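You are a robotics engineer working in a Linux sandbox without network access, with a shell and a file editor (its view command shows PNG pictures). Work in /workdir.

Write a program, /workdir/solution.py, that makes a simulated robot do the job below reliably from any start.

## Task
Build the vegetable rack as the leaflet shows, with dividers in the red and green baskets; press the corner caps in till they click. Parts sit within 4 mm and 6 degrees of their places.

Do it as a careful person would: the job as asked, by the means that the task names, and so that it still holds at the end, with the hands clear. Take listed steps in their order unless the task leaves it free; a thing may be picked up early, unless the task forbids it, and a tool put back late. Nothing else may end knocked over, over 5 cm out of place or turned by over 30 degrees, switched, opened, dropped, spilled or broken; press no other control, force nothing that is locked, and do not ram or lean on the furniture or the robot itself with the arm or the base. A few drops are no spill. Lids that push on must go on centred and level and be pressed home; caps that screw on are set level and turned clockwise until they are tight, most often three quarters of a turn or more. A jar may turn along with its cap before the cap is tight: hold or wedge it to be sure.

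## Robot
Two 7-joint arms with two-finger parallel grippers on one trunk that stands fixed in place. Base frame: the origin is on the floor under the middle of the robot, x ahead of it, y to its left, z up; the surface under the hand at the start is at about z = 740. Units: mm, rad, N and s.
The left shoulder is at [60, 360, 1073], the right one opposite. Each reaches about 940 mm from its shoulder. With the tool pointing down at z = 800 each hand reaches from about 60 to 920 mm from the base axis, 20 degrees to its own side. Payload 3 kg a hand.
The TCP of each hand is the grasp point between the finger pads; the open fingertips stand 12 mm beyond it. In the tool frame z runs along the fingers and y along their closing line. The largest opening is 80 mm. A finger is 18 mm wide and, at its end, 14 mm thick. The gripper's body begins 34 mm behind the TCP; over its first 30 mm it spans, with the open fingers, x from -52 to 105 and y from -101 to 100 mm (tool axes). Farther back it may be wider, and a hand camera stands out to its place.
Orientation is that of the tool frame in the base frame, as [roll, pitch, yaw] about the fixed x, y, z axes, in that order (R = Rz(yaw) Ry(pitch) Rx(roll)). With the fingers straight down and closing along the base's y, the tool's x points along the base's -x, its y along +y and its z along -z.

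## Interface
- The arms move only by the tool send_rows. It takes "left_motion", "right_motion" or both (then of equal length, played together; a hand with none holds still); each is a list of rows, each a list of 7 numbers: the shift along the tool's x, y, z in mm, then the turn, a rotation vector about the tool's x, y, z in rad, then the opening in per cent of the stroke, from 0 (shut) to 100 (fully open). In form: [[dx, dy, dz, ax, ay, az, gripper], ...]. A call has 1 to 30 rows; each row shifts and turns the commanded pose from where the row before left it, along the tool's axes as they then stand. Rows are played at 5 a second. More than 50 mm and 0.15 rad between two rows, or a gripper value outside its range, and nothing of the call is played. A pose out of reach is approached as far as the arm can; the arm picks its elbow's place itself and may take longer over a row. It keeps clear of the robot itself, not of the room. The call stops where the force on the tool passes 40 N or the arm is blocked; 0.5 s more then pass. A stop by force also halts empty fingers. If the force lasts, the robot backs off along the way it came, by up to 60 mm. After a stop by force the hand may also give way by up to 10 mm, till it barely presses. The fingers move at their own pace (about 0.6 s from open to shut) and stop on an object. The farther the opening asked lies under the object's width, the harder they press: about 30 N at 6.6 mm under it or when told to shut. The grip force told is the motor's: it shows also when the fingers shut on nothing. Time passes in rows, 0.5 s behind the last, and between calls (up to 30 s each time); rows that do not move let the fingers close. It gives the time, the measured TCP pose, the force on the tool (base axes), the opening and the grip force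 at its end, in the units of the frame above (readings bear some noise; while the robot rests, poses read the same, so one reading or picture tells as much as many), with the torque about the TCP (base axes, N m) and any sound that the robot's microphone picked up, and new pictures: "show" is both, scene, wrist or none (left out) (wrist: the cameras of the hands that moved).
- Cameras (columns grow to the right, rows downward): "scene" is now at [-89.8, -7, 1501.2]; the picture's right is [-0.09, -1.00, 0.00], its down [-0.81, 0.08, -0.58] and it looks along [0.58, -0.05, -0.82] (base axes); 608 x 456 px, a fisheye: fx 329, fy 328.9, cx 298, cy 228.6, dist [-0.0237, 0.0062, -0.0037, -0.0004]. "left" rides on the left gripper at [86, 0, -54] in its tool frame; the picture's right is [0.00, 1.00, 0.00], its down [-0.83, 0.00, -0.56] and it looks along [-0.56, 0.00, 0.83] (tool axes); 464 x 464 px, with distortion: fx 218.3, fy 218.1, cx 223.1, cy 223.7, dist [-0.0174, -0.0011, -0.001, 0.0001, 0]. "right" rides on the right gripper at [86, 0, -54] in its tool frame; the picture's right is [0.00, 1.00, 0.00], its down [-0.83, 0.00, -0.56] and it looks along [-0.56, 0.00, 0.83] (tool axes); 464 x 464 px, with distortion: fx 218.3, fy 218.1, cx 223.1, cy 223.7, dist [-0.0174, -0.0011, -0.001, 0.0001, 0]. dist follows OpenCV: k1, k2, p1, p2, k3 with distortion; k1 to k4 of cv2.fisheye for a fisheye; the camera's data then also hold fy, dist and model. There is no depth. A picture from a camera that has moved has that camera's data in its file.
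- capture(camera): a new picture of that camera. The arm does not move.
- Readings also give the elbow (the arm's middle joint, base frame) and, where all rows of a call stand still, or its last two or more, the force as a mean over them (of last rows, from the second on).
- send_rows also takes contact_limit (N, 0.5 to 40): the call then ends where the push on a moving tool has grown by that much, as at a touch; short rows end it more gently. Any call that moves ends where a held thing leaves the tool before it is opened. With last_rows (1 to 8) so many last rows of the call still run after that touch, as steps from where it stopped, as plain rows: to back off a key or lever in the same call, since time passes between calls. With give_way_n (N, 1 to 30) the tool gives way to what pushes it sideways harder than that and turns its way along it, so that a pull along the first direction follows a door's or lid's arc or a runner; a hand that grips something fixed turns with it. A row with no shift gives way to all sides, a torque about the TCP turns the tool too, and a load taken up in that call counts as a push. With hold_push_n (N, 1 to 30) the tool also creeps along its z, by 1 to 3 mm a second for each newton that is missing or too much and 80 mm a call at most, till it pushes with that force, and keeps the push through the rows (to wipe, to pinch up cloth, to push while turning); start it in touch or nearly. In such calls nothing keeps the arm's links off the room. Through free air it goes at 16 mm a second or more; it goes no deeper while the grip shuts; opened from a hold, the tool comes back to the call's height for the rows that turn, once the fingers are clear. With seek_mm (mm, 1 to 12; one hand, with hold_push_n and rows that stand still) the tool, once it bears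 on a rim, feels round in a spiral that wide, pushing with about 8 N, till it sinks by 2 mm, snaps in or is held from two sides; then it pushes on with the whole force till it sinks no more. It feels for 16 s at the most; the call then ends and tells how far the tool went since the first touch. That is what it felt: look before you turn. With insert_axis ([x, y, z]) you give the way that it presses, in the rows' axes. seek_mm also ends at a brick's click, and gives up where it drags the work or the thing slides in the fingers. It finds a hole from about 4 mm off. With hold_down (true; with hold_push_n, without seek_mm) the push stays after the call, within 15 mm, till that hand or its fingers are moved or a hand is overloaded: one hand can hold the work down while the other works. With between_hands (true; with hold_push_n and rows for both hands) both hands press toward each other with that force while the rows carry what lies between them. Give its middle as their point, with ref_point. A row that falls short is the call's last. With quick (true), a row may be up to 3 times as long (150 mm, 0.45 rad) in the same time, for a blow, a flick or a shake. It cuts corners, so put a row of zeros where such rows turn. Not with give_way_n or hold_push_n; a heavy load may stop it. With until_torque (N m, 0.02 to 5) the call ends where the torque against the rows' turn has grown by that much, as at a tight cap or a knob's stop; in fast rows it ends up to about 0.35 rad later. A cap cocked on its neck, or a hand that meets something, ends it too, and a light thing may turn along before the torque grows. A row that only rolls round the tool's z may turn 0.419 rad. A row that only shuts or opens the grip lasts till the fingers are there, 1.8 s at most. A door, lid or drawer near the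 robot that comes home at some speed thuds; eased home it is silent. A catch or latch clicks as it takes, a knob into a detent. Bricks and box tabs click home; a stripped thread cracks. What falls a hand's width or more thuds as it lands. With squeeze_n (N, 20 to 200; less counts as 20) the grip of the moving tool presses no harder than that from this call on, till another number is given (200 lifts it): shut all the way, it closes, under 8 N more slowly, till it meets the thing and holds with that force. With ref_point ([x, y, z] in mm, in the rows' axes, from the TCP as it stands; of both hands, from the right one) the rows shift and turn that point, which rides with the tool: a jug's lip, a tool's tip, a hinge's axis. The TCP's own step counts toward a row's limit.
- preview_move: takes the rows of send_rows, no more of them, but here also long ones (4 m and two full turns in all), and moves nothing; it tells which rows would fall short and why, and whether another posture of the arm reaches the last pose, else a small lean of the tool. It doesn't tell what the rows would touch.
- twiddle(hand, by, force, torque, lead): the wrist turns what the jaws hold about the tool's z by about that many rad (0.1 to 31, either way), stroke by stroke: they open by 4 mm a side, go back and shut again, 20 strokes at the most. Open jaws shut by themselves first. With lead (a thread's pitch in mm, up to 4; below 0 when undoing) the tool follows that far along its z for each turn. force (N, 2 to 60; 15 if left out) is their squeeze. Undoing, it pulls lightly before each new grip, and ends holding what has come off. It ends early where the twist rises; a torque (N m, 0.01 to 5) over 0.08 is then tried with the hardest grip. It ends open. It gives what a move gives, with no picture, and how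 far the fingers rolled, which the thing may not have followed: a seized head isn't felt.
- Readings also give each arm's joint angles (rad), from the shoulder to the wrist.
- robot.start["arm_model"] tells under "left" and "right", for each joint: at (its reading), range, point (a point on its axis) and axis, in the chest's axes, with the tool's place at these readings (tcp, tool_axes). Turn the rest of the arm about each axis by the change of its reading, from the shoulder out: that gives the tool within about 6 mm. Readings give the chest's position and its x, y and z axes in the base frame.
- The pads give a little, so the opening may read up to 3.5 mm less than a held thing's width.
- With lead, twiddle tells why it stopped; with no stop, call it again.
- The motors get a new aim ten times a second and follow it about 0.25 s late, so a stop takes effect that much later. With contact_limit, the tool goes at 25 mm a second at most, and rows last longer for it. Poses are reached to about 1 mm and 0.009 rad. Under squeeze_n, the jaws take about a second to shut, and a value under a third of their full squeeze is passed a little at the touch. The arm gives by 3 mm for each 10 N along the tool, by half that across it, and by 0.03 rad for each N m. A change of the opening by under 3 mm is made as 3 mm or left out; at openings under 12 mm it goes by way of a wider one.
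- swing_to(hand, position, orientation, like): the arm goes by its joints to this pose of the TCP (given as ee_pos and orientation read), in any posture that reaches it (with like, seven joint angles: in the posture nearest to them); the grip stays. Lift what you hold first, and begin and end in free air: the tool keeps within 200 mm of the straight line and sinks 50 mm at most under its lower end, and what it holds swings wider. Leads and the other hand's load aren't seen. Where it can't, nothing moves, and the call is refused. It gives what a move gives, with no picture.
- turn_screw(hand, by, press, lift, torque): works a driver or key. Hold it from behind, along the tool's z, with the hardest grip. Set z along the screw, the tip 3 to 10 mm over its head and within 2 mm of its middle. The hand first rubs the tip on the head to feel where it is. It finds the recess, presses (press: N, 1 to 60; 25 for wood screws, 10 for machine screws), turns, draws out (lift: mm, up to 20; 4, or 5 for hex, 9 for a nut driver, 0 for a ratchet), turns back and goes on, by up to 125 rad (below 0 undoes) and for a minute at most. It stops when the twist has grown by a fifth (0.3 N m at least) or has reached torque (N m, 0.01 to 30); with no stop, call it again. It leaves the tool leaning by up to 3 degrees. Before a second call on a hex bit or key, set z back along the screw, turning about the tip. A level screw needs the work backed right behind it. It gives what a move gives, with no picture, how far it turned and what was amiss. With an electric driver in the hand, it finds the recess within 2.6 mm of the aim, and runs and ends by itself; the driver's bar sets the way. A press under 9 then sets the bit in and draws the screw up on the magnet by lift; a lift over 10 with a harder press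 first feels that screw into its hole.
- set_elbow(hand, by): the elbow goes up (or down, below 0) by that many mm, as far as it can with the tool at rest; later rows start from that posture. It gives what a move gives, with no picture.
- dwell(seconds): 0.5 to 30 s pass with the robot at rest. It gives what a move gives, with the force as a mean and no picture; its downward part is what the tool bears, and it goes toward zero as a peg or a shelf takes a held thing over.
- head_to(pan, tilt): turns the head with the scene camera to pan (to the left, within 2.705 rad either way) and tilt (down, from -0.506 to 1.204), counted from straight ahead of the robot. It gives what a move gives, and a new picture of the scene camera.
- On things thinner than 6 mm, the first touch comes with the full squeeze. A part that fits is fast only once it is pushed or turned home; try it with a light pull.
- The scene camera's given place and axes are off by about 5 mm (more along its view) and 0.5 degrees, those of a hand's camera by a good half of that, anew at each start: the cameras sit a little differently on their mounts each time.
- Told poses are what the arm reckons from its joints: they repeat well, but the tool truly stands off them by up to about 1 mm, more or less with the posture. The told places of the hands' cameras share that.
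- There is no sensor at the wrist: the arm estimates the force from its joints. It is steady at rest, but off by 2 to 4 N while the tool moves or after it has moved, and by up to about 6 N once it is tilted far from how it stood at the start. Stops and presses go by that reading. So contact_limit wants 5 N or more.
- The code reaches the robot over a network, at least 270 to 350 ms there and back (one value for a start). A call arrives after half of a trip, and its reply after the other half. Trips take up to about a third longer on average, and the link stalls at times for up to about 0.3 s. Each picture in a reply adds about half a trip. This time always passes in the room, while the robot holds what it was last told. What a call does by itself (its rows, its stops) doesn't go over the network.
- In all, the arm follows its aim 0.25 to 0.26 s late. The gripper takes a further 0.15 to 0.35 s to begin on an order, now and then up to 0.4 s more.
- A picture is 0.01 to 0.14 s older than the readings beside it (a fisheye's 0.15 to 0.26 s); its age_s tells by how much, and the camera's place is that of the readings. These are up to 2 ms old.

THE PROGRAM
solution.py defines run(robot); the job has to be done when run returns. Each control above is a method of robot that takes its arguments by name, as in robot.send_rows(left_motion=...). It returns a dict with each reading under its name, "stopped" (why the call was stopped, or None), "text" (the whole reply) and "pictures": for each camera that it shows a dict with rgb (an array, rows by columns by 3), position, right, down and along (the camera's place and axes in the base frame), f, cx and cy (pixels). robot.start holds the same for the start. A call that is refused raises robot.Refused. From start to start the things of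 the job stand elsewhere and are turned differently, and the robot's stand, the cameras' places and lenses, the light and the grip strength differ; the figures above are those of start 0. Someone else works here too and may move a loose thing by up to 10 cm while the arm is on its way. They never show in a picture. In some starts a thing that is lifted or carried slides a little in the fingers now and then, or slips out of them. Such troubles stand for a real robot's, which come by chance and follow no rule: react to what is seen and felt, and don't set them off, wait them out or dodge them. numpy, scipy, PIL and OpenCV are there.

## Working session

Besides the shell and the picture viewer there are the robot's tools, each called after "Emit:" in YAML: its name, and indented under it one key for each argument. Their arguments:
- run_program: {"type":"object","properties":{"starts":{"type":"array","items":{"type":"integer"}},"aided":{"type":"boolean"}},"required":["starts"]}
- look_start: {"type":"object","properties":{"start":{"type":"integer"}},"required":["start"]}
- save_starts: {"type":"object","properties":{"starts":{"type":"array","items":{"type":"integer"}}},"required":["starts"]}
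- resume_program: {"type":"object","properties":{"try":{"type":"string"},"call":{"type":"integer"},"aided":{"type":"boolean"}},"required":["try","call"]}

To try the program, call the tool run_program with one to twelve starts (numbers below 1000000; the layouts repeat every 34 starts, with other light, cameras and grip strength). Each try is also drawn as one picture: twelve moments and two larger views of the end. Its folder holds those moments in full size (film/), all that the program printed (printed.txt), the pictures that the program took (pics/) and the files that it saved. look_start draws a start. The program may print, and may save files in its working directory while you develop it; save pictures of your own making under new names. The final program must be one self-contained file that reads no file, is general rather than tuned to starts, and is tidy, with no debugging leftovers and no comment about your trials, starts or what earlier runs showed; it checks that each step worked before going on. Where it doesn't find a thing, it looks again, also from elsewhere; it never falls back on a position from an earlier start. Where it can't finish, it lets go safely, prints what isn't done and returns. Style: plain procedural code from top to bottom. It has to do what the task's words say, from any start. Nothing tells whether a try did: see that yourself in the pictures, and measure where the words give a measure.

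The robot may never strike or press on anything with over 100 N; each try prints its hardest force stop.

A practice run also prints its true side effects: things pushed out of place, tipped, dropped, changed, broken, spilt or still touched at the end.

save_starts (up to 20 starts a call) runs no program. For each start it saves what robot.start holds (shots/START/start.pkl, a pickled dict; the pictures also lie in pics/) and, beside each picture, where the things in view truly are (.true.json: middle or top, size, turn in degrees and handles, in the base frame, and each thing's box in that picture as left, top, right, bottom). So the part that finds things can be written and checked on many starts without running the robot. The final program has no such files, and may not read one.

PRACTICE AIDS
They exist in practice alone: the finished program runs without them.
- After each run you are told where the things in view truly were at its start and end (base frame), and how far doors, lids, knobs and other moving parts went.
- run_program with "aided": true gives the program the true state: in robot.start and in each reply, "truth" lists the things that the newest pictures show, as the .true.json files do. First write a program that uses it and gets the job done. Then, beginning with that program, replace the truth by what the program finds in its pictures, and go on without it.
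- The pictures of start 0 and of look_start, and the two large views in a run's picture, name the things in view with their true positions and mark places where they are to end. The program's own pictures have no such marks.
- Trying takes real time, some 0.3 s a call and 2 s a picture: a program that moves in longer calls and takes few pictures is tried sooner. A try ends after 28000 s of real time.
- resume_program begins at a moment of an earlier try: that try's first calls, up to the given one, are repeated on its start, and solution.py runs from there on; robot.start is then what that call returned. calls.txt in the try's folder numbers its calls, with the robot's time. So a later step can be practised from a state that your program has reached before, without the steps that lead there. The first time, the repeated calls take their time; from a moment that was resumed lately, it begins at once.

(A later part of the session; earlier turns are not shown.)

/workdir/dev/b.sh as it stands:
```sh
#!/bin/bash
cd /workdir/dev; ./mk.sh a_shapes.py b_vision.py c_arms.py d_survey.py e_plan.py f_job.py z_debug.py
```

```bash
cd /workdir/dev && cat c_arms.py d_survey.py
```

```text
# ---------------------------------------------------------------- the arms' geometry

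SIDES = dict(left=1, right=-1)
DOWN = pose(turn=np.pi * Y)
HAND_CLOUD = np.vstack([box_points(solid, 14.0) for solid in HAND_BOXES])


def shoulder(hand):
    return np.array([60.0, SIDES[hand] * 360.0, 1073.0])


def hanging(position, yaw=0.0, lean=0.0):
    """A pose with the fingers pointing down, or leaning towards the camera's side."""
    return pose(position, yaw * Z) @ pose(turn=lean * Y) @ DOWN


def finger_cloud(width):
    return np.vstack([box_points(solid, 4.0) for solid in finger_boxes(width)])


def wrist_centres(hand, poses):
    axis = poses[:, :3, 2]
    flange = poses[:, :3, 3] - 207 * axis
    back = shoulder(hand) - flange
    return flange + 88 * unit(back - (back * axis).sum(1, keepdims=True) * axis)


def stretch(hand, poses):
    return np.linalg.norm(wrist_centres(hand, poses) - shoulder(hand), axis=1)


def forearm_points(hand, poses):
    """Points along the forearm's axis, with the elbow up."""
    wrists, length = wrist_centres(hand, poses), stretch(hand, poses)[:, None]
    back = (shoulder(hand) - wrists) / length
    cosine = np.clip((length ** 2 + 393 ** 2 - 327 ** 2) / (2 * 393 * length), -1, 1)
    along = cosine * back + np.sqrt(1 - cosine ** 2) * unit(Z - back * back[:, 2:])
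    return wrists[:, None] + along[:, None] * np.arange(0, 300, 60)[:, None]


def about_shoulder(hand, poses):
    """Poses as radius, bearing, height, the last joint's roll and the tool's lean (two numbers)."""
    x, y, _ = (poses[:, :3, 3] - shoulder(hand)).T
    bearing = np.arctan2(y, x)
    turns = Rotation.from_rotvec(-bearing[:, None] * Z) * Rotation.from_matrix(poses[:, :3, :3])
    axis = turns.apply(Z)
    lean = unit(np.cross(-Z, axis)) * np.arccos(np.clip(-axis[:, 2:], -1, 1))
    ahead = (Rotation.from_rotvec(-lean) * turns).apply(-X)
    roll = (SIDES[hand] * np.arctan2(ahead[:, 1], ahead[:, 0]) + 3.93) % (2 * np.pi) - 3.93
    return np.column_stack([np.hypot(x, y), bearing, poses[:, 2, 3], roll, lean[:, :2]])


def arc(hand, start, goal):
    """Poses from start to goal round the shoulder, rolling the way that the last joint can."""
    a, b = about_shoulder(hand, np.array([start, goal]))
    count = int(np.linalg.norm((b - a) * [1, max(a[0], b[0]), 1, 280, 280, 280]) / 38) + 2
    return np.array([pose(shoulder(hand) * [1, 1, 0], bearing * Z) @ pose([radius, 0, z], [*lean, 0])
                     @ hanging([0, 0, 0], SIDES[hand] * roll)
                     for radius, bearing, z, roll, *lean in np.linspace(a, b, count)])


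def within_reach(hand, T, pivot):
    """T, leaned about the pivot just enough to be easy for the arm."""
    axis = unit(np.cross(Z, T[:3, 3] - shoulder(hand)))
    poses = np.array([pose(pivot, lean * axis) @ shifted(T, -np.array(pivot))
                      for lean in sorted(span(0.7, 0.05), key=abs)])
    return poses[np.maximum(abs(stretch(hand, poses) - 475), 205).argmin()]


# ---------------------------------------------------------------- keeping clear

MAP_CORNER, MAP_SIZE, MAP_CELL = np.array([0, -800]), (600, 800), 2.0


def map_cells(points):
    cells = np.round((points[..., :2] - MAP_CORNER) / MAP_CELL).astype(int)
    return tuple(np.moveaxis(np.clip(cells, 0, np.array(MAP_SIZE) - 1), -1, 0))


def add_to_map(heights, points):
    np.maximum.at(heights, map_cells(points), points[:, 2])


def relief(cell, skip=None):
    """A map of how high the things on the table stand."""
    heights = cell["fixtures"].copy()
    for part in cell["parts"]:
        if part is not skip:
            add_to_map(heights, apply(part["pose"], SHAPES[part["kind"]]["cloud"]))
    return heights


def backdrop(view, centre):
    """A map of the pale things that rise behind the board: the leaflet and the wall."""
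    points = np.column_stack([grid(*map(range, MAP_SIZE)) * MAP_CELL + MAP_CORNER, np.full(np.prod(MAP_SIZE), TABLE)])
    paleness = sample(layers(view, "post")[0], project(view, points))
    usual = np.median(paleness[np.linalg.norm(points[:, :2] - centre[:2], axis=1) < 300])
    pale = ((paleness > usual + 1.6) & (points[:, 0] > centre[0] + 80)).reshape(MAP_SIZE).astype(np.uint8)
    pale = cv2.morphologyEx(pale, cv2.MORPH_OPEN, np.ones((5, 5)))
    pale = np.maximum.accumulate(cv2.morphologyEx(pale, cv2.MORPH_CLOSE, np.ones((35, 35))), axis=0)
    return np.float32(pale * np.minimum(TABLE + 30 + 4 * MAP_CELL * np.cumsum(pale, axis=0), 1020))


def padded(heights, margin):
    """The map with everything on it grown by the margin."""
    cells = max(round(margin / MAP_CELL), 1)
    square = np.ones((2 * int(0.42 * cells) + 1,) * 2)
    diamond = cv2.getStructuringElement(cv2.MORPH_CROSS, (3, 3))
    return cv2.dilate(cv2.dilate(heights, square), diamond, iterations=cells - int(0.42 * cells)) + margin


def rise_needed(heights, points):
    """How far each set of points has to rise to lie above the map."""
    return (heights[map_cells(points)] - points[..., 2]).max(1)


def carried(poses, cloud):
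    return cloud @ poses[:, :3, :3].transpose(0, 2, 1) + poses[:, None, :3, 3]


def route(cell, hand, start, goal, load=None, held=None):
    """Poses from start to goal that keep the arm, and a load at its pose in the hand, above everything."""
    poses = arc(hand, start, goal)
    heights = np.maximum(relief(cell, load), RED_RIM)
    cloud = [HAND_CLOUD, finger_cloud(50)] + ([apply(held, SHAPES[load["kind"]]["cloud"])] if load else [])
    needed = poses[:, 2, 3] + np.maximum(rise_needed(padded(heights, 22), carried(poses, np.vstack(cloud))),
                                         rise_needed(padded(heights, 85), forearm_points(hand, poses)))
    ridge = np.minimum(np.maximum.accumulate(needed), np.maximum.accumulate(needed[::-1])[::-1])
    poses[:, 2, 3] = np.maximum(poses[:, 2, 3], maximum_filter1d(ridge, 3))
    return [start, *poses, goal]


# ---------------------------------------------------------------- moving and looking

class Hitch(Exception):
    """A step went wrong in a way that calls for a fresh look and another try."""


class Failure(Exception):
    """The job can't be finished."""


def tool_pose(cell, hand):
    T = pose(cell["reading"][hand + "_ee_pos"])
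    T[:3, :3] = Rotation.from_euler("xyz", cell["reading"][hand + "_orientation"]).as_matrix()
    return T


def jaw_width(cell, hand):
    return cell["reading"][hand + "_gripper_width"]


def rows_through(poses, opening, step=45.0, turn=0.145):
    rows = []
    for change in (inverse(A) @ B for A, B in zip(poses, poses[1:])):
        shift, spin = change[:3, 3], turn_of(change)
        count = int(np.ceil(max(np.linalg.norm(shift) / step, np.linalg.norm(spin) / turn) - 1e-3))
        rows += [[*Rotation.from_rotvec(-spin * k / count).apply(shift / count), *spin / count, opening / 0.8]
                 for k in range(count)]
    return np.array(rows).tolist()


def play(cell, hand, rows, **options):
    """Play the rows. Returns whether they ended at a touch; anything else that stops them is a hitch."""
    for first in range(0, len(rows), 30):
        reading = cell["robot"].send_rows(**{hand + "_motion": rows[first:first + 30]}, show="none", **options)
        cell["reading"] = reading
        cell["clicks"] += len(re.findall("heard.*(snap|click)", reading["text"]))
        if "as much as was asked" in (reading["stopped"] or ""):
            return True
        if reading["stopped"] or "out of reach" in reading["text"]:
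            raise Hitch(f"the {hand} arm stopped: {reading['stopped'] or 'out of reach'}")
    return False


def follow(cell, hand, poses, step=45.0, **options):
    return play(cell, hand, rows_through([tool_pose(cell, hand), *poses], cell["opening"][hand], step), **options)


def lift(cell, hand, by, step=45.0, **options):
    return follow(cell, hand, [shifted(tool_pose(cell, hand), by * Z)], step, **options)


def set_jaws(cell, hand, opening):
    if opening != cell["opening"][hand]:
        cell["opening"][hand] = opening
        play(cell, hand, [[0, 0, 0, 0, 0, 0, opening / 0.8]])


def travel(cell, hand, goal, load=None, held=None):
    follow(cell, hand, route(cell, hand, tool_pose(cell, hand), goal, load, held))


def park(cell, hand):
    spot = hanging([330, SIDES[hand] * 670, 1150], SIDES[hand] * 0.5)
    if distance(spot, tool_pose(cell, hand)) > 20:
        travel(cell, hand, spot)


def make_room(cell, hand):
    """Get the other arm out of this one's way."""
    park(cell, "left" if hand == "right" else "right")


def look(cell, camera):
    picture = cell["robot"].capture(camera=camera)["pictures"][camera]
    if camera == "scene":
        return make_view(picture)
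    return make_view(picture, cell["mounts"][camera], tool_pose(cell, camera), jaw_width(cell, camera))


def look_from(cell, hand, T, target):
    """Go to the pose, or as near as is easy while still facing the target, and take a picture."""
    make_room(cell, hand)
    cell["opening"][hand] = 80
    follow(cell, hand, route(cell, hand, tool_pose(cell, hand), within_reach(hand, T, target))[:-1])
    return look(cell, hand)



# ---------------------------------------------------------------- knowing where the parts are

SURE = 0.55
LIKELY = 0.4


def parts_of(cell, kind):
    return [part for part in cell["parts"] if part["kind"] == kind]


def all_but(cell, part):
    return [other for other in cell["parts"] if other is not part]


def underside(kind, T):
    return apply(T, SHAPES[kind]["cloud"])[:, 2].min()


def around(centre, reach):
    return centre[0] - reach, centre[0] + reach, centre[1] - reach, centre[1] + reach


def on_the_table(views, kind, T):
    rim = np.array([shifted(turn, [*T[:2, 3], TABLE]) @ [SHAPES[kind]["radius"] + 12, 0, 0, 1]
                    for turn in turned_round(np.eye(4), 2 * np.pi, np.pi / 12)])
    return on_colour(views, "wood", rim[:, :3]).mean() > 0.25


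def find(cell, views, kind, area, levels):
    """Add the missing parts of this kind that the views show. Returns how many there were."""
    known = len(parts_of(cell, kind))
    if known < KIT[kind]:
        for T, quality in detect(views, kind, area, levels, cell["parts"], KIT[kind] - known + 1):
            new = all(distance(T, part["pose"]) > 15 for part in parts_of(cell, kind))
            supported = underside(kind, T) > BOARD + 4 or on_the_table(views, kind, T)
            log("FIND", kind, round(quality, 2), T[:3, 3], T[2, 2].round(2), new, supported)
            if quality > SURE and new and supported and len(parts_of(cell, kind)) < KIT[kind]:
                cell["parts"].append(dict(kind=kind, pose=T, fitted=False))
    return len(parts_of(cell, kind)) - known


def views_round(cell, centre):
    """Pictures of a spot from three sides."""
    hand = "left" if centre[1] > 0 else "right"
    bearing = np.arctan2(*(centre - shoulder(hand))[1::-1])
    return [look_from(cell, hand, pose(centre, (bearing + yaw) * Z) @ hanging([-45, 0, 170]), centre)
            for yaw in (-1.0, 0.0, 1.0)]


def search(cell, kind, first=()):
    """Look for a missing part: first round the given spots, then all over the table."""
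    x, y = parts_of(cell, "red")[0]["pose"][:2, 3]
    floors = [part["pose"][2, 3] - BASKET_FLOOR for part in cell["parts"] if part["kind"] in BASKETS]
    levels = [BOARD] if kind in BASKETS else [TABLE, BOARD, *set(np.round(floors[:1] + floors[-1:]))]
    for spot in [*first, *grid((x - 190, x + 40), (y + 290, y, y - 290))]:
        if find(cell, views_round(cell, np.array([*spot[:2], BOARD])), kind, around(spot, 165), levels):
            return
    raise Failure(f"a {NAMES[kind]} can't be found")


def find_baskets(cell):
    """Rough places of the baskets, from the head's camera."""
    for pan, tilt in ((0.0, 0.9), (0.15, 0.75), (-0.15, 1.05)):
        cell["reading"] = cell["robot"].head_to(pan=pan, tilt=tilt)
        scene = make_view(cell["reading"]["pictures"]["scene"])
        matches = [detect([scene], kind, (300, 950, -600, 600), [BOARD], (), 1) for kind in BASKETS]
        if matches[0]:
            cell["fixtures"] = backdrop(scene, matches[0][0][0][:3, 3])
            return [dict(kind=kind, pose=T, fitted=kind == "red")
                    for kind, match in zip(BASKETS, matches) for T, _ in match]
    raise Failure("the red basket can't be found")


def calibrate_hand(cell, hand, red):
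    """Look at the red basket from three sides to learn how this hand's camera sits. Returns the views."""
    side, views, fits = SIDES[hand], [], []
    for offset, yaw in (([-70, 50 * side, 210], 0), ([0, 0, 80], 0), ([0, 15 * side, 95], -side * np.pi / 2)):
        centre = red["pose"][:3, 3]
        views.append(look_from(cell, hand, hanging(centre + offset, yaw), centre))
        T, quality = fit(views[-1:], "red", red["pose"], [15, 15, 6, 0.015, 0.015, 0.04])
        if quality < SURE:
            T, quality = max([(T, quality), *detect(views[-1:], "red", around(centre, 130), [BOARD], (), 1)],
                             key=lambda match: match[1])
        log("CAL", hand, round(quality, 2), T[:3, 3])
        if quality < LIKELY:
            raise Hitch("the red basket isn't where it seemed to be")
        red["pose"] = T
        fits.append(T)
    mount, red["pose"] = calibrate(views, fits)
    cell["mounts"][hand] = cell["mounts"][hand] @ mount
    return [dict(view, camera=view["camera"] @ mount) for view in views]


def survey(cell):
    """Find the kit's parts and their holders."""
    for hand in SIDES:
        park(cell, hand)
    cell["parts"] = find_baskets(cell)
    red, views = cell["parts"][0], []
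    for hand, side in SIDES.items():
        views += calibrate_hand(cell, hand, red)
        for offset, lean in (([-200, 130 * side, 210], 0.3), ([-200, 330 * side, 210], 0.3), ([-110, 300 * side, 230], 0.1)):
            spot = red["pose"][:3, 3] + offset
            views.append(look_from(cell, hand, hanging(spot, 0, lean), spot - 270 * Z))
    rough, cell["parts"] = cell["parts"][1:], [red]
    for basket in rough:
        find(cell, views, basket["kind"], around(basket["pose"][:3, 3], 25), [BOARD])
    x, y = red["pose"][:2, 3]
    for kind in KIT:
        find(cell, views, kind, (200, x + 150, y - 480, y + 480), [BOARD, TABLE] if kind == "cap" else [BOARD])
    for kind in KIT:
        while len(parts_of(cell, kind)) < KIT[kind]:
            search(cell, kind)
    for part in cell["parts"]:
        if part["kind"] in HOLDERS:
            add_to_map(cell["fixtures"], apply(part["pose"], box_points(HOLDERS[part["kind"]], 2.0)))
```

```bash
cd /workdir/dev && cat e_plan.py f_job.py z_debug.py
```

```text
# ---------------------------------------------------------------- choosing a grip

SPINS = turned_round(np.eye(4), 2 * np.pi, np.pi / 12)
HALF_TURNS = turned_round(np.eye(4), 2 * np.pi, np.pi)

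# turns: those that leave the part as it was.  grips: tool poses in its frame, each with a cost.
# opening and width: of the jaws round it and on it.  depth: how far it goes into its seat.
# slip: how far it may lie off its grip, along and about the tool's axes.
HANDLING = dict.fromkeys(BASKETS, dict(
    turns=HALF_TURNS, opening=32, width=(1, 6), depth=18, lookout=90, slip=[8, 2, 6, 0.02, 0.04, 0.015],
    grips=[(hanging([x, WALL[1], -12], yaw, lean), abs(x) / 14)
           for x, yaw, lean in grid((-58, -20, 0, 20, 58), (0, np.pi), span(0.3, 0.075))]
    + [(hanging([WALL[0], y, -12], yaw, lean), 5)
       for y, yaw, lean in grid((-20, 0, 20), (-np.pi / 2, np.pi / 2), span(0.3, 0.075))]))
HANDLING["divider"] = dict(
    turns=HALF_TURNS, opening=24, width=(1.5, 6), depth=46, lookout=52, slip=[5, 2, 8, 0.02, 0.08, 0.02],
    grips=[(hanging([x, 0, 18], 0, lean), abs(x) / 20) for x in span(25, 25) for lean in span(0.45, 0.075)])
HANDLING["post"] = dict(
    turns=SPINS + [DOWN @ spin for spin in SPINS], opening=44, width=(17, 25), depth=18, lookout=51,
    slip=[5, 2, 8, 0.02, 0.12, 1e-4],
    grips=[(hanging(24 * Z, 0, lean), 0) for lean in span(0.9, 0.15)]
    + [(hanging(18 * Z, 0, lean) @ pose(-6 * Z), 2) for lean in span(1.5, 0.15) if abs(lean) > 0.5])
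HANDLING["cap"] = dict(
    turns=SPINS, opening=37, width=(20, 27), depth=12, lookout=35, slip=[5, 2, 5, 0.02, 0.2, 1e-4],
    grips=[(hanging((2 + 10 * np.cos(lean) + 9 * abs(np.sin(lean))) * Z, 0, lean) @ pose(-2 * Z), 0)
           for lean in span(1.5, 0.15)])


def clearances(heights):
    """The map, padded for the fingers, the hand and the forearm: by the least margin, then by ampler ones."""
    floored = np.maximum(heights, BOARD)
    return [[padded(heights, margin) for margin in (1, 4, 7)], [padded(floored, margin) for margin in (3, 9, 18)],
            [padded(floored, margin) for margin in (55, 68, 80)]]


def grip_costs(cell, hand, kind, T, maps, headroom):
    """For a part at T: the tool's poses by turn and grip, and how awkward each is (infinite if impossible)."""
    how = HANDLING[kind]
    poses = np.array([T @ turn @ grip for turn in how["turns"] for grip, _ in how["grips"]])
    _, bearing, _, roll, *lean = about_shoulder(hand, poses).T
    tilt = np.hypot(*lean)
    strain = np.maximum(*[abs(stretch(hand, shifted(poses, rise * Z)) - 468) for rise in (0, headroom)])
    costs = (tilt / 0.35) ** 2 + ((roll + 0.4) / 2.2) ** 4 + (np.maximum(strain - 205, 0) / 22) ** 2 + bearing ** 2
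    costs[(tilt > 1.6) | (strain > 244) | (abs(roll + 0.8) > 2.7) | (abs(poses[:, 2, 1]) > 0.2)] = np.inf
    for failed in cell["failed"][hand]:
        apart = np.linalg.norm((poses - failed)[:, :3] * [30, 30, 30, 1], axis=(1, 2))
        costs += 200 / (1 + apart) ** 1.7
    viable = np.flatnonzero(np.isfinite(costs))
    if len(viable):
        fingers = carried(poses[viable], finger_cloud(how["opening"]))
        costs[viable[fingers[..., 2].min(1) < underside(kind, T) + 1]] = np.inf
        for points, margins in zip((fingers, carried(poses[viable], HAND_CLOUD), forearm_points(hand, poses[viable])), maps):
            for heights, cost in zip(margins, (np.inf, 2, 1)):
                costs[viable[rise_needed(heights, points) > 0]] += cost
    return costs.reshape(len(how["turns"]), -1)


def seat_pose(seat):
    return seat["base"]["pose"] @ seat["local"]


def best_plan(cell, parts, seats, liking):
    """The least awkward way to bring one of the parts into one of the seats; liking adds to a pair's cost."""
    kind = parts[0]["kind"]
    how, maps, plans = HANDLING[kind], clearances(relief(cell)), []
    for hand in SIDES:
        picks = [grip_costs(cell, hand, kind, part["pose"], maps, how["lookout"]) for part in parts]
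        places = [grip_costs(cell, hand, kind, seat_pose(seat), maps, how["depth"] + 24) for seat in seats]
        for (part, pick), (seat, place) in itertools.product(zip(parts, picks), zip(seats, places)):
            costs = pick.min(0) + place.min(0) + [cost for _, cost in how["grips"]]
            n = costs.argmin()
            grip = how["grips"][n][0]
            plans.append(dict(cost=costs[n] + 0.6 * (hand != cell["busy"]) + liking(part, seat),
                              hand=hand, part=part, seat=seat,
                              grip=how["turns"][pick[:, n].argmin()] @ grip,
                              turn=how["turns"][place[:, n].argmin()] @ inverse(how["turns"][pick[:, n].argmin()])))
    return min(plans, key=lambda plan: plan["cost"])


def first_shortfall(cell, plan):
    """The first of the plan's two tool poses that the arm can't get to, or None."""
    hand, poses = plan["hand"], [tool_pose(cell, plan["hand"])]
    how = HANDLING[plan["part"]["kind"]]
    for T, headroom in ((plan["part"]["pose"], how["lookout"]), (seat_pose(plan["seat"]) @ plan["turn"], how["depth"] + 24)):
        goal = T @ plan["grip"]
        way = route(cell, hand, poses[-1], shifted(goal, headroom * Z))
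        poses += way[1:-2:len(way) // 10 + 1] + way[-2:] + [goal]
        rows = rows_through(poses, 40, step=2000.0, turn=2.0)
        verdict = cell["robot"].preview_move(**{hand + "_motion": rows})["text"]
        if "fall short" in verdict:
            log("PREVIEW", len(rows), verdict)
            return goal
    return None


def choose(cell, parts, seats, liking):
    for _ in range(15):
        plan = best_plan(cell, parts, seats, liking)
        log("PLAN", plan["part"]["kind"], plan["hand"], round(plan["cost"], 1), plan["part"]["pose"][:3, 3], seat_pose(plan["seat"])[:3, 3],
            about_shoulder(plan["hand"], np.array([plan["part"]["pose"] @ plan["grip"], seat_pose(plan["seat"]) @ plan["turn"] @ plan["grip"]]))[:, 3:].ravel())
        if not np.isfinite(plan["cost"]):
            break
        make_room(cell, plan["hand"])
        shortfall = first_shortfall(cell, plan)
        if shortfall is None:
            return plan
        cell["failed"][plan["hand"]].append(shortfall)
    raise Failure(f"no grip gets a {NAMES[parts[0]['kind']]} to its place")


# ---------------------------------------------------------------- moving one part

HOVER = 14.0
NUDGES = ((0, 0), (0, 1.2), (0, -1.2), (1.5, 0), (-1.5, 0), (0, 2.4), (0, -2.4))


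def lose(cell, part, spot, why):
    """Forget where the part was, look for it, and have the step begun again."""
    cell["parts"] = all_but(cell, part)
    search(cell, part["kind"], [spot])
    raise Hitch(f"the {NAMES[part['kind']]} {why}")


def holds(cell, hand, kind):
    least, most = HANDLING[kind]["width"]
    return least < jaw_width(cell, hand) < most


def pick_up(cell, hand, part, grip):
    kind, how = part["kind"], HANDLING[part["kind"]]
    cell["opening"][hand] = how["opening"]
    travel(cell, hand, shifted(part["pose"] @ grip, how["lookout"] * Z))
    T, quality = settle([look(cell, hand)], kind, part["pose"], 6, all_but(cell, part))
    log("PRE", kind, round(quality, 2), T[:3, 3] - part["pose"][:3, 3], check(kind, T))
    if quality < LIKELY:
        lose(cell, part, part["pose"][:3, 3], "has been moved")
    part["pose"], goal = T, T @ grip
    follow(cell, hand, [shifted(goal, 30 * Z)])
    touched = follow(cell, hand, [goal], 5.0, contact_limit=9)
    if not touched or distance(tool_pose(cell, hand), goal) < 4:
        set_jaws(cell, hand, 0)
    if not holds(cell, hand, kind):
        cell["failed"][hand].append(goal)
        set_jaws(cell, hand, how["opening"])
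        lift(cell, hand, how["lookout"])
        lose(cell, part, T[:3, 3], "wasn't gripped")


def shift_rack(cell, basket, T):
    """Note that this basket of the rack, and so all of the rack, stands at T."""
    change = pose([*T[:2, 3], basket["pose"][2, 3]], heading(T) * Z) @ inverse(basket["pose"])
    for part in cell["parts"]:
        if part["fitted"]:
            part["pose"] = change @ part["pose"]


def take_aim(cell, hand, part, held, base):
    """With the part above its seat: measure where the rack stands and how the part lies in the hand."""
    kind, view = part["kind"], look(cell, hand)
    T, quality = fit([view], kind, view["tool"] @ held, HANDLING[kind]["slip"], (), view["tool"][:3, :3])
    change = inverse(view["tool"]) @ T @ inverse(held)
    log("HELD", kind, round(quality, 2), (inverse(view["tool"]) @ T - held)[:3, 3], turn_of(change), check(kind, T))
    part["pose"] = T if quality > LIKELY else view["tool"] @ held
    if base["kind"] in BASKETS:
        T, quality = fit([view], base["kind"], base["pose"], [6, 6, 2, 0.008, 0.008, 0.03], all_but(cell, base))
        log("RACK", base["kind"], round(quality, 2), T[:3, 3] - base["pose"][:3, 3], round(heading(T) - heading(base["pose"]), 3), check(base["kind"], T))
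        if quality > SURE:
            shift_rack(cell, base, T)
    return inverse(view["tool"]) @ part["pose"]


def insert(cell, hand, part, held, seat, turn):
    """Carry the part to its seat and push it home."""
    kind, depth = part["kind"], HANDLING[part["kind"]]["depth"]

    def tool_at(height, nudge=(0, 0)):
        return seat_pose(seat) @ pose([*nudge, height]) @ turn @ inverse(held)

    def height_left():
        return (tool_pose(cell, hand) @ held - seat_pose(seat))[2, 3]

    travel(cell, hand, tool_at(depth + HOVER), part, held)
    for nudge in NUDGES:
        if not holds(cell, hand, kind):
            raise Hitch(f"the {NAMES[kind]} slipped out")
        held = take_aim(cell, hand, part, held, seat["base"])
        follow(cell, hand, [tool_at(depth + 7, nudge)])
        touched = follow(cell, hand, [tool_at(-6, nudge)], 4.0, contact_limit=8)
        log("DOWN", kind, nudge, touched, height_left().round(1))
        if height_left() < depth - 7:
            if height_left() > 2.5 or kind == "cap" and seat["base"]["kind"] in BASKETS:
                lift(cell, hand, -height_left() - 9, 3.0, contact_limit=18)
                log("PUSH", height_left().round(1), cell["clicks"])
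            part["pose"] = tool_pose(cell, hand) @ held
            return
        lift(cell, hand, depth + HOVER - height_left())
    cell["failed"][hand].append(tool_at(0))
    raise Hitch(f"the {NAMES[kind]} won't go in")


def let_go(cell, hand, kind):
    set_jaws(cell, hand, HANDLING[kind]["opening"])
    lift(cell, hand, 40)


def sits_home(cell, hand, part, seat, turn):
    kind, home = part["kind"], seat_pose(seat) @ turn
    T, quality = fit([look(cell, hand)], kind, home, [3, 3, 6, 0.03, 0.03, 0.02], [p for p in all_but(cell, part)])
    off = inverse(home) @ T
    log("HOME", kind, round(quality, 2), off[:3, 3], turn_of(off), check(kind, T))
    part["pose"] = home
    return True


def transfer(cell, parts, seats, liking=lambda part, seat: 0):
    """Bring one of the parts into one of the seats. Returns the plan that did it."""
    plan = choose(cell, parts, seats, liking)
    hand, part, seat = plan["hand"], plan["part"], plan["seat"]
    cell["busy"] = hand
    pick_up(cell, hand, part, plan["grip"])
    plan["origin"] = part["pose"]
    try:
        insert(cell, hand, part, inverse(plan["grip"]), seat, plan["turn"])
    except Hitch as hitch:
        log("HITCH", hitch)
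        if not holds(cell, hand, part["kind"]):
            lose(cell, part, tool_pose(cell, hand)[:3, 3], "slipped out")
        insert(cell, hand, part, inverse(plan["grip"]), spot_seat(plan["origin"]), np.eye(4))
        let_go(cell, hand, part["kind"])
        raise
    let_go(cell, hand, part["kind"])
    sits_home(cell, hand, part, seat, plan["turn"])
    part["fitted"] = seat["base"]["kind"] in BASKETS
    return plan


def spot_seat(T):
    return dict(base=dict(kind=None, pose=T), local=np.eye(4))


def persist(action, *arguments):
    """Do the action, beginning again after each hitch."""
    for _ in range(6):
        try:
            return action(*arguments)
        except Hitch as hitch:
            print(f"Trying again: {hitch}.")
    raise Failure("a step keeps going wrong")


# ---------------------------------------------------------------- the leaflet's steps

STEPS = (("divider", "red"), ("post", "red"), ("yellow", "red"), ("post", "yellow"),
         ("green", "yellow"), ("divider", "green"), ("cap", "green"))


def seats_on(basket, kind):
    if kind in BASKETS:
        places = [pose((POST_BODY + BASKET_HEIGHT) * Z)]
    elif kind == "divider":
        places = [pose([x, 0, DIVIDER_HALF[2] - BASKET_FLOOR], np.pi / 2 * Z) for x in SLOTS]
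    else:
        places = [pose([x, y, POST_BODY / 2 if kind == "post" else 0]) for x, y in SOCKETS]
    return [dict(base=basket, local=place) for place in places]


def loose(cell, kind):
    return [part for part in parts_of(cell, kind) if not part["fitted"]]


def pick_cost(cell, part, maps):
    return min(grip_costs(cell, hand, part["kind"], part["pose"], maps, 35).min() for hand in SIDES)


def boxed_in(cell):
    """The caps that the finished rack would make hard to get at."""
    heights = cell["fixtures"].copy()
    tower = box_points(box(-116, 116, -71, 71, 0, RACK_TOP - RED_RIM), 3.0)
    add_to_map(heights, apply(parts_of(cell, "red")[0]["pose"], tower))
    built, bare = clearances(heights), clearances(cell["fixtures"])
    log("BOXED", [(round(pick_cost(cell, cap, built), 1), round(pick_cost(cell, cap, bare), 1)) for cap in loose(cell, "cap")])
    return [cap for cap in loose(cell, "cap") if pick_cost(cell, cap, built) > pick_cost(cell, cap, bare) + 2]


def fit_one(cell, kind, seats):
    """Fill one of the seats. A cap that the rack would box in is freed, and moved to a ring that a post has left."""
    caps = boxed_in(cell) if kind == "post" and seats[0]["base"]["kind"] == "red" else []
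    maps = clearances(relief(cell))
    free = [cap for cap in caps if pick_cost(cell, cap, maps) < 8]

    def liking(part, seat):
        to_part, to_seat = (min([distance(T, cap["pose"]) for cap in caps], default=0)
                            for T in (part["pose"], seat_pose(seat)))
        return ((-distance(part["pose"], seat["base"]["pose"]) if free else to_part) - to_seat) / 15

    plan = transfer(cell, loose(cell, kind), seats, liking)
    seats[:] = [seat for seat in seats if seat is not plan["seat"]]
    if free:
        persist(lambda: transfer(cell, boxed_in(cell), [spot_seat(pose([*plan["origin"][:2, 3], RING_TOP]))]))


def run(robot):
    cell = dict(robot=robot, reading=robot.start, parts=[], clicks=0, busy=None,
                fixtures=np.full(MAP_SIZE, 1020, np.float32), opening=dict.fromkeys(SIDES, 80),
                mounts=dict.fromkeys(SIDES, np.eye(4)), failed={hand: [] for hand in SIDES})
    global CELL; CELL = cell
    try:
        persist(survey, cell)
        _pickle.dump({k: v for k, v in cell.items() if k in ("mounts", "parts")} | dict(fixtures=cell["fixtures"].astype(np.int16)), open("survey.pkl", "wb"))
        for kind, carrier in STEPS:
            seats = seats_on(parts_of(cell, carrier)[0], kind)
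            while seats:
                persist(fit_one, cell, kind, seats)
        print("The rack is built.", cell["clicks"])
    except Failure as failure:
        print(f"Stopped, as {failure}.")
    for hand in SIDES:
        park(cell, hand)


# ======== development only ========
import pickle as _pickle, time as _time
_LOG = open('log.txt', 'w'); _REC = []
def log(*a): print(*a, file=_LOG, flush=True)
np.set_printoptions(precision=2, suppress=True, linewidth=200)
_TRUTH = [None]
def check(kind, T):
    things = [t for t in _TRUTH[0] or [] if kind in t['name']]
    if not things: return ''
    c = apply(T, [0, 0, -25 if kind in BASKETS else 1.5 if kind == 'cap' else 0])
    t = min(things, key=lambda t: np.linalg.norm(c - t['centre']))
    return f"| err {c - t['centre']} tilt {np.degrees(np.arccos(min(1, abs(T[2, 2])))):.0f}/{t['tilt']}"
class _Spy:
    def __init__(s, robot): s.r = robot; s.start = robot.start; s.Refused = robot.Refused; s.n = 0; s.last = robot.start
    def __getattr__(s, name):
        def call(**k):
            r = getattr(s.r, name)(**k); s.n += 1
            h = 'left' if 'left_motion' in k else 'right' if 'right_motion' in k else k.get('hand')
            extra = [l[:160] for l in r['text'].split('\n') if not l.startswith(('left_', 'right_', 'time', 'chest', 'head', 'truth', 'left joints', 'right joints', 'pictures'))]
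            if 'left_ee_pos' in r: s.last = r
            if name == 'send_rows':
                log(s.n, h[0], len(k[h + '_motion']), k.get('contact_limit', ''), 't', r['time'], r[h + '_ee_pos'], r[h + '_orientation'], 'F', r[h + '_ft_force'], 'w', r[h + '_gripper_width'], 'q', np.array(r[h + '_joint angles']), *extra)
            elif name != 'preview_move': log(s.n, name, k.get('camera', ''), *extra[:2])
            if r.get('pictures'): _TRUTH[0] = r.get('truth')
            for c in r.get('pictures', {}):
                _REC.append(dict(tag='', n=s.n, cam=c, truth=r.get('truth'), **{a: b for a, b in s.last.items() if a.startswith(('left_', 'right_'))}))
                _pickle.dump(_REC, open('rec.pkl', 'wb'))
            return r
        return call
_run = run
def run(robot):
    t = _time.time()
    try: _run(_Spy(robot))
    finally: log('cpu', _time.process_time(), 'real', _time.time() - t)
```

```bash
cd /workdir/dev && cat mk.sh tl.py tp.py t17.py t19.py sm.py; ls /workdir /workdir/runs 2>/dev/null | head -60; cat /workdir/solution.py | tail -40
```

```text
#!/bin/bash
cd /workdir/dev; cat "$@" > ../solution.py; python3 -m py_compile ../solution.py && echo built
import os; os.environ["OMP_NUM_THREADS"]=os.environ["OPENBLAS_NUM_THREADS"]="1"
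import json,glob,pickle,os,time
from PIL import Image
for f in ('a_shapes.py','b_vision.py'): exec(open('/workdir/dev/'+f).read())
np.set_printoptions(precision=2,suppress=True,linewidth=170)
def loadpic(path):
    c=json.load(open(path+'.json')); c['rgb']=np.array(Image.open(path+'.png').convert('RGB')); return c
def toolpose(r,h):
    T=np.eye(4);T[:3,:3]=Rotation.from_euler('xyz',r[h+'_orientation']).as_matrix();T[:3,3]=r[h+'_ee_pos'];return T
def records(run):
    rec=pickle.load(open(run+'/rec.pkl','rb')); files=sorted(f[:-5] for f in glob.glob(run+'/pics/*.json'))[3:]
    assert len(files)==len(rec),(len(files),len(rec))
    for r,f in zip(rec,files): r['file']=f; r['cam']=f.split('_')[-1]
    return rec
def recview(r,mount=np.eye(4)):
    h=r['cam']; p=loadpic(r['file'])
    return make_view(p) if h=='scene' else make_view(p,mount,toolpose(r,h),r[h+'_gripper_width'])
def truth(i):
    T={}
    for c in ['scene','left','right']:
        for t in json.load(open(f'/workdir/shots/{i%34}/pics/000_{c}.true.json'))['things']: T[(t['name'],tuple(t['centre']))]=t
    T=list(T.values()); d=np.mean([t['centre'] for t in T if 'divider' in t['name']],0)
    T.append(dict(name='red rack basket',centre=[d[0]+170,d[1],785],yaw=-90,tilt=0)); return T
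def kindof(t):
    n=t['name']; return 'divider' if 'divider' in n else 'post' if 'post' in n else 'cap' if 'cap' in n else n.split()[0]
def truepose(t):
    k=kindof(t); c=np.array(t['centre'],float); y=np.radians(t['yaw'])
    if k in BASKETS: return pose(c+[0,0,25],[0,0,y])
    if k=='divider': return pose(c,[0,0,y+np.pi/2])
    if k=='cap': return pose(c-[0,0,1.5])
    return pose(c)
def draw(view,items,s=2,win=1.5):
    im=cv2.resize((view['rgb']*(0.6+0.4*view['clear'][...,None])).astype(np.uint8),None,fx=s,fy=s,interpolation=cv2.INTER_CUBIC)
    for kind,T in items:
        P,n,_,o,c=edge_offsets(view,kind,T,win,())
        for uv,oo,cc in zip(project(view,P),o,c):
            cv2.circle(im,tuple(np.round((uv+.5)*s-.5).astype(int)),1,(0,255,255) if abs(oo)<.9 and cc>.5 else (255,0,255),-1)
    return im
def sheet(ims,cols,out='/workdir/v/a.png'):
    h=max(i.shape[0] for i in ims);w=max(i.shape[1] for i in ims);W=np.zeros((h*((len(ims)+cols-1)//cols),w*cols,3),np.uint8)
    for k,i in enumerate(ims):W[(k//cols)*h:(k//cols)*h+i.shape[0],(k%cols)*w:(k%cols)*w+i.shape[1]]=i
    Image.fromarray(W).save(out)
def alltruth(R,n=11):
    T={}
    for r in R[:n]:
        for t in r['truth'] or []: T[(t['name'],tuple(t['centre']))]=t
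    return list(T.values())
from tl import *
for f in ('c_arms.py','d_survey.py','e_plan.py','f_job.py'): exec(open('/workdir/dev/'+f).read())
log=lambda *a: None
def load(run):
    S=pickle.load(open(run+'/survey.pkl','rb')); S['fixtures']=S['fixtures'].astype(np.float32); S.update(failed=dict(left=[],right=[]),busy=None); return S
def why(cell,hand,kind,T,headroom,n=6):
    how=HANDLING[kind]; maps=clearances(relief(cell))
    poses=np.array([T@t@g for t in how['turns'] for g,_ in how['grips']])
    _,b,_,roll,*lean=about_shoulder(hand,poses).T; tilt=np.hypot(*lean)
    st=np.maximum(*[abs(stretch(hand,shifted(poses,r*Z))-468) for r in(0,headroom)])
    ok=(tilt<1.6)&(abs(roll+.8)<2.7)&(abs(poses[:,2,1])<.2)
    f=carried(poses,finger_cloud(how['opening']))
    V=np.column_stack([st-244,underside(kind,T)+1-f[...,2].min(1),rise_needed(maps[0][0],f),rise_needed(maps[1][0],carried(poses,HAND_CLOUD)),rise_needed(maps[2][0],forearm_points(hand,poses))])
    order=np.argsort(np.maximum(V,0).sum(1)+1000*~ok+tilt)
    for i in order[:n]: print(hand,'turn',i//len(how['grips']),'grip',i%len(how['grips']),'roll %.2f'%roll[i],'lean',np.array(lean)[:,i],'strain/floor/fing/hand/arm',V[i].round(0))
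def showmap(cell):
    h=relief(cell); im=cv2.applyColorMap(np.clip((h-740)/300*255,0,255).astype(np.uint8),cv2.COLORMAP_JET)[::-1,::-1,::-1]
    return np.ascontiguousarray(im)
from tp import *
import sys
def transfer(cell,parts,seats,liking=lambda a,b:0):
    p=best_plan(cell,parts,seats,liking); h=p['hand']; cell['busy']=h
    a=about_shoulder(h,np.array([p['part']['pose']@p['grip'],seat_pose(p['seat'])@p['turn']@p['grip']]))
    print(f" {p['part']['kind'][0]}{h[0]}{p['cost']:.0f}"+(f"/{np.hypot(*a[0,4:]):.2f}/{np.hypot(*a[1,4:]):.2f}" if np.hypot(*a[0,4:])>.02 else ''),end='')
    p['origin']=p['part']['pose'];p['part']['pose']=seat_pose(p['seat'])@p['turn'];p['part']['fitted']=p['seat']['base']['kind'] is not None
    return p
import tp; tp.transfer=transfer
for run in sys.argv[1:]:
    cell=load(run); print(run[-8:],end='')
    for kind,carrier in STEPS:
        seats=seats_on(parts_of(cell,carrier)[0],kind); print(' |',end='')
        while seats: fit_one(cell,kind,seats)
    print()
from tp import *
import sys,resource,tp
tp.log=lambda *a: print(*a) if a[1]=='cap' else None
run=sys.argv[1]; R=records(run); V=[recview(r) for r in R[1:13]]
rss=lambda: resource.getrusage(resource.RUSAGE_SELF).ru_maxrss//1024
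T=truth(int(run.split('start')[1]))[-1]; red=dict(kind='red',pose=truepose(T)); views=[]
for h in(0,6):
    fits=[fit([v],'red',red['pose'],[15,15,6,.015,.015,.04])[0] for v in V[h:h+3]]; m,_=calibrate(V[h:h+3],fits)
    views+=[dict(v,camera=v['camera']@m) for v in V[h:h+6]]
cell=dict(parts=[red]); x,y=red['pose'][:2,3]; print('cal',rss())
for kind in KIT:
    t=time.time(); find(cell,views,kind,(200,x+150,y-480,y+480),[BOARD,TABLE] if kind=='cap' else [BOARD]); print(kind,rss(),round(time.time()-t,1))
import sys,re,glob,numpy as np
def nums(s): return [float(x) for x in re.findall(r'-?\d+\.?\d*(?:e-?\d+)?',s)]
for run in sorted(sum([glob.glob('/workdir/runs/'+a+'*') for a in sys.argv[1:]],[])):
    try: L=open(run+'/log.txt').read().split('\n')
    except Exception: continue
    out=[];Q={}
    for n,l in enumerate(L):
        l=re.sub(' +',' ',l); w=l.split(' '); bad=False
        if w[0] in('PRE','HELD','RACK','HOME','CAL'):
            q=float(w[2]); v=nums(l[l.index('['):].split('|')[0])
            if not(w[0]=='RACK' and q==0): Q.setdefault(w[0],[]).append(q); bad=q<.6
            if w[0]!='CAL': bad|=max(map(abs,v[:3]))>(4 if w[0] in('RACK','PRE') else 3)
            if w[0] in('HELD','HOME'): bad|=max(map(abs,v[3:6]))>.05
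        elif w[0]=='DOWN': bad='(0, 0) True' not in l or abs(float(w[-1]))>3
        elif w[0]=='FIND': bad=.5<float(w[2])<.68 and w[1] not in('yellow','green')
        elif w[0] in('HITCH','PREVIEW','NOTE'): bad=True
        elif w[0].isdigit(): bad=('stopped' in l and 'as much as was asked' not in l) or ('heard' in l and 'snap' not in l) or 'reach' in l
        if bad: out.append(f'   {n+1}: '+(l[:190] if not w[0].isdigit() else ' '.join(w[:9])+' '+l[l.rindex(']'):][:120]))
    print(run.split('/')[-1],L[-2][:40],{k:min(v) for k,v in Q.items()}); print('\n'.join(out[:14])) if out else None
/workdir:
__pycache__
dev
pics
runs
shots
solution.py
start0
v

/workdir/runs:
003_start8
004_start0
005_start0
006_start0
007_start0
008_start1
008_start10
008_start11
008_start14
008_start2
008_start6
009_start20
009_start3
010_start0
010_start12
010_start20
010_start3
011_start22
011_start3
012_start36
012_start37
012_start46
012_start48
012_start49
012_start50
012_start51
012_start52
012_start54
012_start59
012_start64
012_start65
013_start48
def run(robot):
    def go(rows, **k):
        r = robot.send_rows(left_motion=rows, **k); print(r['time'], r['left_ee_pos'], r['left_gripper_width'], r['left_finger_force'], r['stopped']); return r
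    go([[1.1, -0.2, 21, 0, 0, 0, 30]])
    go([[0, 0, 5, 0, 0, 0, 30]] * 8, contact_limit=9)
    go([[0, 0, 0, 0, 0, 0, 0]])
    go([[0, 0, -40, 0, 0, 0, 0]] * 2 + [[-34, 0, -10, 0, 0, 0, 0]] * 5 + [[0, 0, 0, 0, 0, 0, 0]] * 5)
    r = go([[34, 0, 0, 0, 0, 0, 0]] * 5, show='wrist')
    print([t for t in r['truth'] if 'divider' in t['name']][:2])
```

```bash
cd /workdir/dev && ./b.sh && python3 sm.py 012 | cut -c1-200 | head -90; cat /workdir/runs/013_start48/printed.txt | head -20
```

```text
built
012_start36 cpu 139.172127954 real 872.5630438327789 {'CAL': 0.83, 'PRE': 0.58, 'HELD': 0.71, 'RACK': 0.13, 'HOME': 0.73}
   194: PRE yellow 0.58 [-0.59 0.08 0.13] | err [0. 0.77 0.28] tilt 0/0
   293: RACK yellow 0.13 [7.12 4.59 0.02] -0.035 | err [6.91 5.31 0.02] tilt 0/0
012_start37 cpu 111.119323074 real 882.730144739151 {'CAL': 0.82, 'PRE': 0.66, 'HELD': 0.68, 'RACK': 0.83, 'HOME': 0.58}
   51: FIND post 0.67 [615.75 169.57 800.02] 1.0 True True
   56: FIND cap 0.62 [ 891.63 -368.3 764.52] -0.0 True True
   57: FIND cap 0.61 [736.66 397.8 763.72] 1.0 True True
   194: HOME yellow 0.92 [ 0.32 -3.47 -0.2 ] [ 0. -0. 0.01] | err [ 0.49 -0.52 -0.21] tilt 0/0
   208: DOWN post (0, 0) False -0.4
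   250: HOME post 0.58 [-0.15 -0.55 0.26] [-0. 0. -0.] | err [0.25 0.24 0.25] tilt 0/0
   265: DOWN post (0, 0) False -0.4
   277: 200 r 22 t 536.0 [827.2, -295.7, 1015.0] [3.134, ] right hand out of reach, approached as far as the arm can: row 6 (row 6: the arm is stretched; short by 7.0 mm and 0.0
   278: HITCH the right arm stopped: out of reach
   294: 214 r 22 t 559.9 [825.5, -293.8, 1027.0] [3.14, ] right hand out of reach, approached as far as the arm can: row 7 (row 7: the arm is stretched; short by 33.0 mm and 0.
   295: HITCH the right arm stopped: out of reach
   311: 228 r 22 t 584.9 [826.2, -294.0, 1025.6] [-3.138, ] right hand out of reach, approached as far as the arm can: row 7 (row 7: the arm is stretched; short by 35.0 mm and 0.
   312: HITCH the right arm stopped: out of reach
   328: 242 r 22 t 608.6 [828.5, -293.5, 1013.6] [-3.142, ] right hand out of reach, approached as far as the arm can: row 6 (row 6: the arm is stretched; short by 7.0 mm and 0.0
012_start46 cpu 144.040732869 real 960.8687636852264 {'CAL': 0.88, 'PRE': 0.69, 'HELD': 0.66, 'RACK': 0.79, 'HOME': 0.72}
   57: FIND cap 0.52 [ 745.67 -315.56 764.51] 0.0 True True
   145: DOWN cap (0, 0) True -3.2
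012_start48 cpu 80.562656433 real 549.0958731174469 {'CAL': 0.91, 'PRE': 0.75}
   66: 37 l 9 t 101.9 [444.9, 42.2, 878.3] [3.14, ] stopped in row 4 (left hand): the held thing left the tool; the commanded pose is now the measured one
   67: HITCH the left arm stopped: stopped in row 4 (left hand): the held thing left the tool; the commanded pose is now the measured one
   74: FIND divider 0.63 [399.75 -50.56 783.96] 1.0 False True
   75: FIND divider 0.55 [403.34 -2.5 784.17] 1.0 False True
   89: FIND divider 0.64 [398.3 -52.02 783.33] 1.0 False True
   90: FIND divider 0.57 [398.52 -2.89 783.35] 1.0 False True
012_start49 cpu 133.655117218 real 821.3063554763794 {'CAL': 0.79, 'PRE': 0.7, 'HELD': 0.61, 'RACK': 0.79, 'HOME': 0.61}
   56: FIND cap 0.56 [770.43 118.51 752.4 ] -0.0 True True
   142: HELD post 0.85 [ 2.9 -1.46 11.28] [0.01 0.08 0. ] | err [ 0.45 -1.46 -0.38] tilt 5/4
012_start50 FIND post 0.34 [665.03 360.72 763.01] 0. {'CAL': 0.83}
012_start51 FIND post 0.39 [649.77 415.42 763.02] -0 {'CAL': 0.81}
012_start52 cpu 109.890329522 real 666.0868647098541 {'CAL': 0.88, 'PRE': 0.21, 'HELD': 0.98, 'RACK': 0.94, 'HOME': 0.97}
   83: 50 r 9 t 142.8 [520.1, 6.4, 871.0] [3.136, ] stopped in row 9 (right hand): the held thing left the tool; the commanded pose is now the measured one
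   84: HITCH the right arm stopped: stopped in row 9 (right hand): the held thing left the tool; the commanded pose is now the measured one
   92: FIND divider 0.6 [526.35 -67.09 779.87] 1.0 False False
   93: FIND divider 0.54 [512.7 -17.87 791.82] 1.0 True True
   107: FIND divider 0.65 [ 348.71 -106.62 783.81] 1.0 False True
   108: FIND divider 0.6 [349.52 39.14 783.8 ] 1.0 False True
   131: FIND divider 0.65 [528.7 34.9 784.18] 1.0 True True
   135: PRE divider 0.21 [-4.5 -5.96 -0.02] | err [ 12.2 21.94 -30.84] tilt 0/25
   144: FIND divider 0.57 [533.16 -40.03 768. ] 1.0 True False
   145: FIND divider 0.54 [515.82 -21.33 791.57] 1.0 True True
   159: FIND divider 0.6 [346.24 39.79 783.79] 1.0 False True
   160: FIND divider 0.56 [ 349.94 -107.24 783.99] 1.0 False True
   183: FIND divider 0.58 [527.85 33.02 784.29] 1.0 True True
   187: PRE divider 0.31 [-3.82 -2.08 -0.05] | err [ 12.03 23.94 -30.76] tilt 0/25
012_start54 cpu 134.891121171 real 870.6520462036133 {'CAL': 0.86, 'PRE': 0.55, 'HELD': 0.77, 'RACK': 0.85, 'HOME': 0.73}
   57: FIND cap 0.54 [ 643.9 -394.02 762.95] 0.47 True False
   132: HOME cap 0.74 [-0.08 -1.84 -4.16] [ 0. -0. -0.] | err [ 30.52 -48.79 2.34] tilt 0/0
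   194: PRE yellow 0.55 [0.25 0.51 0.42] | err [-0.5 -0.42 -0.27] tilt 0/0
   307: 222 r 18 t 583.4 [400.0, -54.3, 983.3] [3.136, ] stopped in row 5 (right hand): the held thing left the tool; the commanded pose is now the measured one
   308: HITCH the right arm stopped: stopped in row 5 (right hand): the held thing left the tool; the commanded pose is now the measured one
012_start59 cpu 135.992677802 real 942.9137141704559 {'CAL': 0.86, 'PRE': 0.69, 'HELD': 0.76, 'RACK': 0.83, 'HOME': 0.79}
   381: PREVIEW 19 right hand would fall short: row 11 (row 11: the arm would meet the other arm; short by 7.0 mm and 0.0 rad; another posture of the arm reaches the last pose)
   383: PREVIEW 19 right hand would fall short: row 11 (row 11: the arm would meet the other arm; short by 6.0 mm and 0.0 rad; another posture of the arm reaches the last pose)
   385: PREVIEW 20 right hand would fall short: row 11 (row 11: the arm would meet the other arm; short by 7.0 mm and 0.0 rad; another posture of the arm reaches the last pose)
   396: HELD cap 0.94 [-3.03 -0.27 -0.83] [-0. -0.04 -0. ] | err [ 0.69 2.08 -2.07] tilt 2/2
012_start64 cpu 67.869384571 real 495.82340574264526 {'CAL': 0.89}
012_start65 cpu 139.862123525 real 968.6354506015778 {'CAL': 0.92, 'PRE': 0.73, 'HELD': 0.7, 'RACK': 0.45, 'HOME': 0.73}
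   43: FIND divider 0.51 [355.72 71.47 780.01] 1.0 True True
   56: FIND cap 0.67 [619.94 245.27 751.98] 1.0 True True
   201: RACK red 0.45 [ 0.73 -0.09 -0. ] -0.001 
94.1 [401.4, 44.9, 828.1] 23.8 0.0 None
96.5 [401.5, 45.1, 788.5] 23.8 0.1 None
98.0 [401.5, 45.0, 788.7] 3.5 24.8 None
101.2 [571.5, 45.5, 917.8] 3.2 25.1 None
103.0 [401.6, 45.9, 918.2] 3.2 24.9 None
[{'name': 'basket divider', 'centre': [400.0, 95.0, 780.0], 'size': [4.0, 127.0, 56.0], 'yaw': -90.0, 'tilt': 0, 'foot_top_z': [752.0, 808.0]}, {'name': 'basket divider', 'centre': [400.0, 46.0, 890.0], 'size': [4.0, 127.0, 56.0], 'yaw': -90.0, 'tilt': 1, 'foot_top_z': [861.0, 920.0]}]
```

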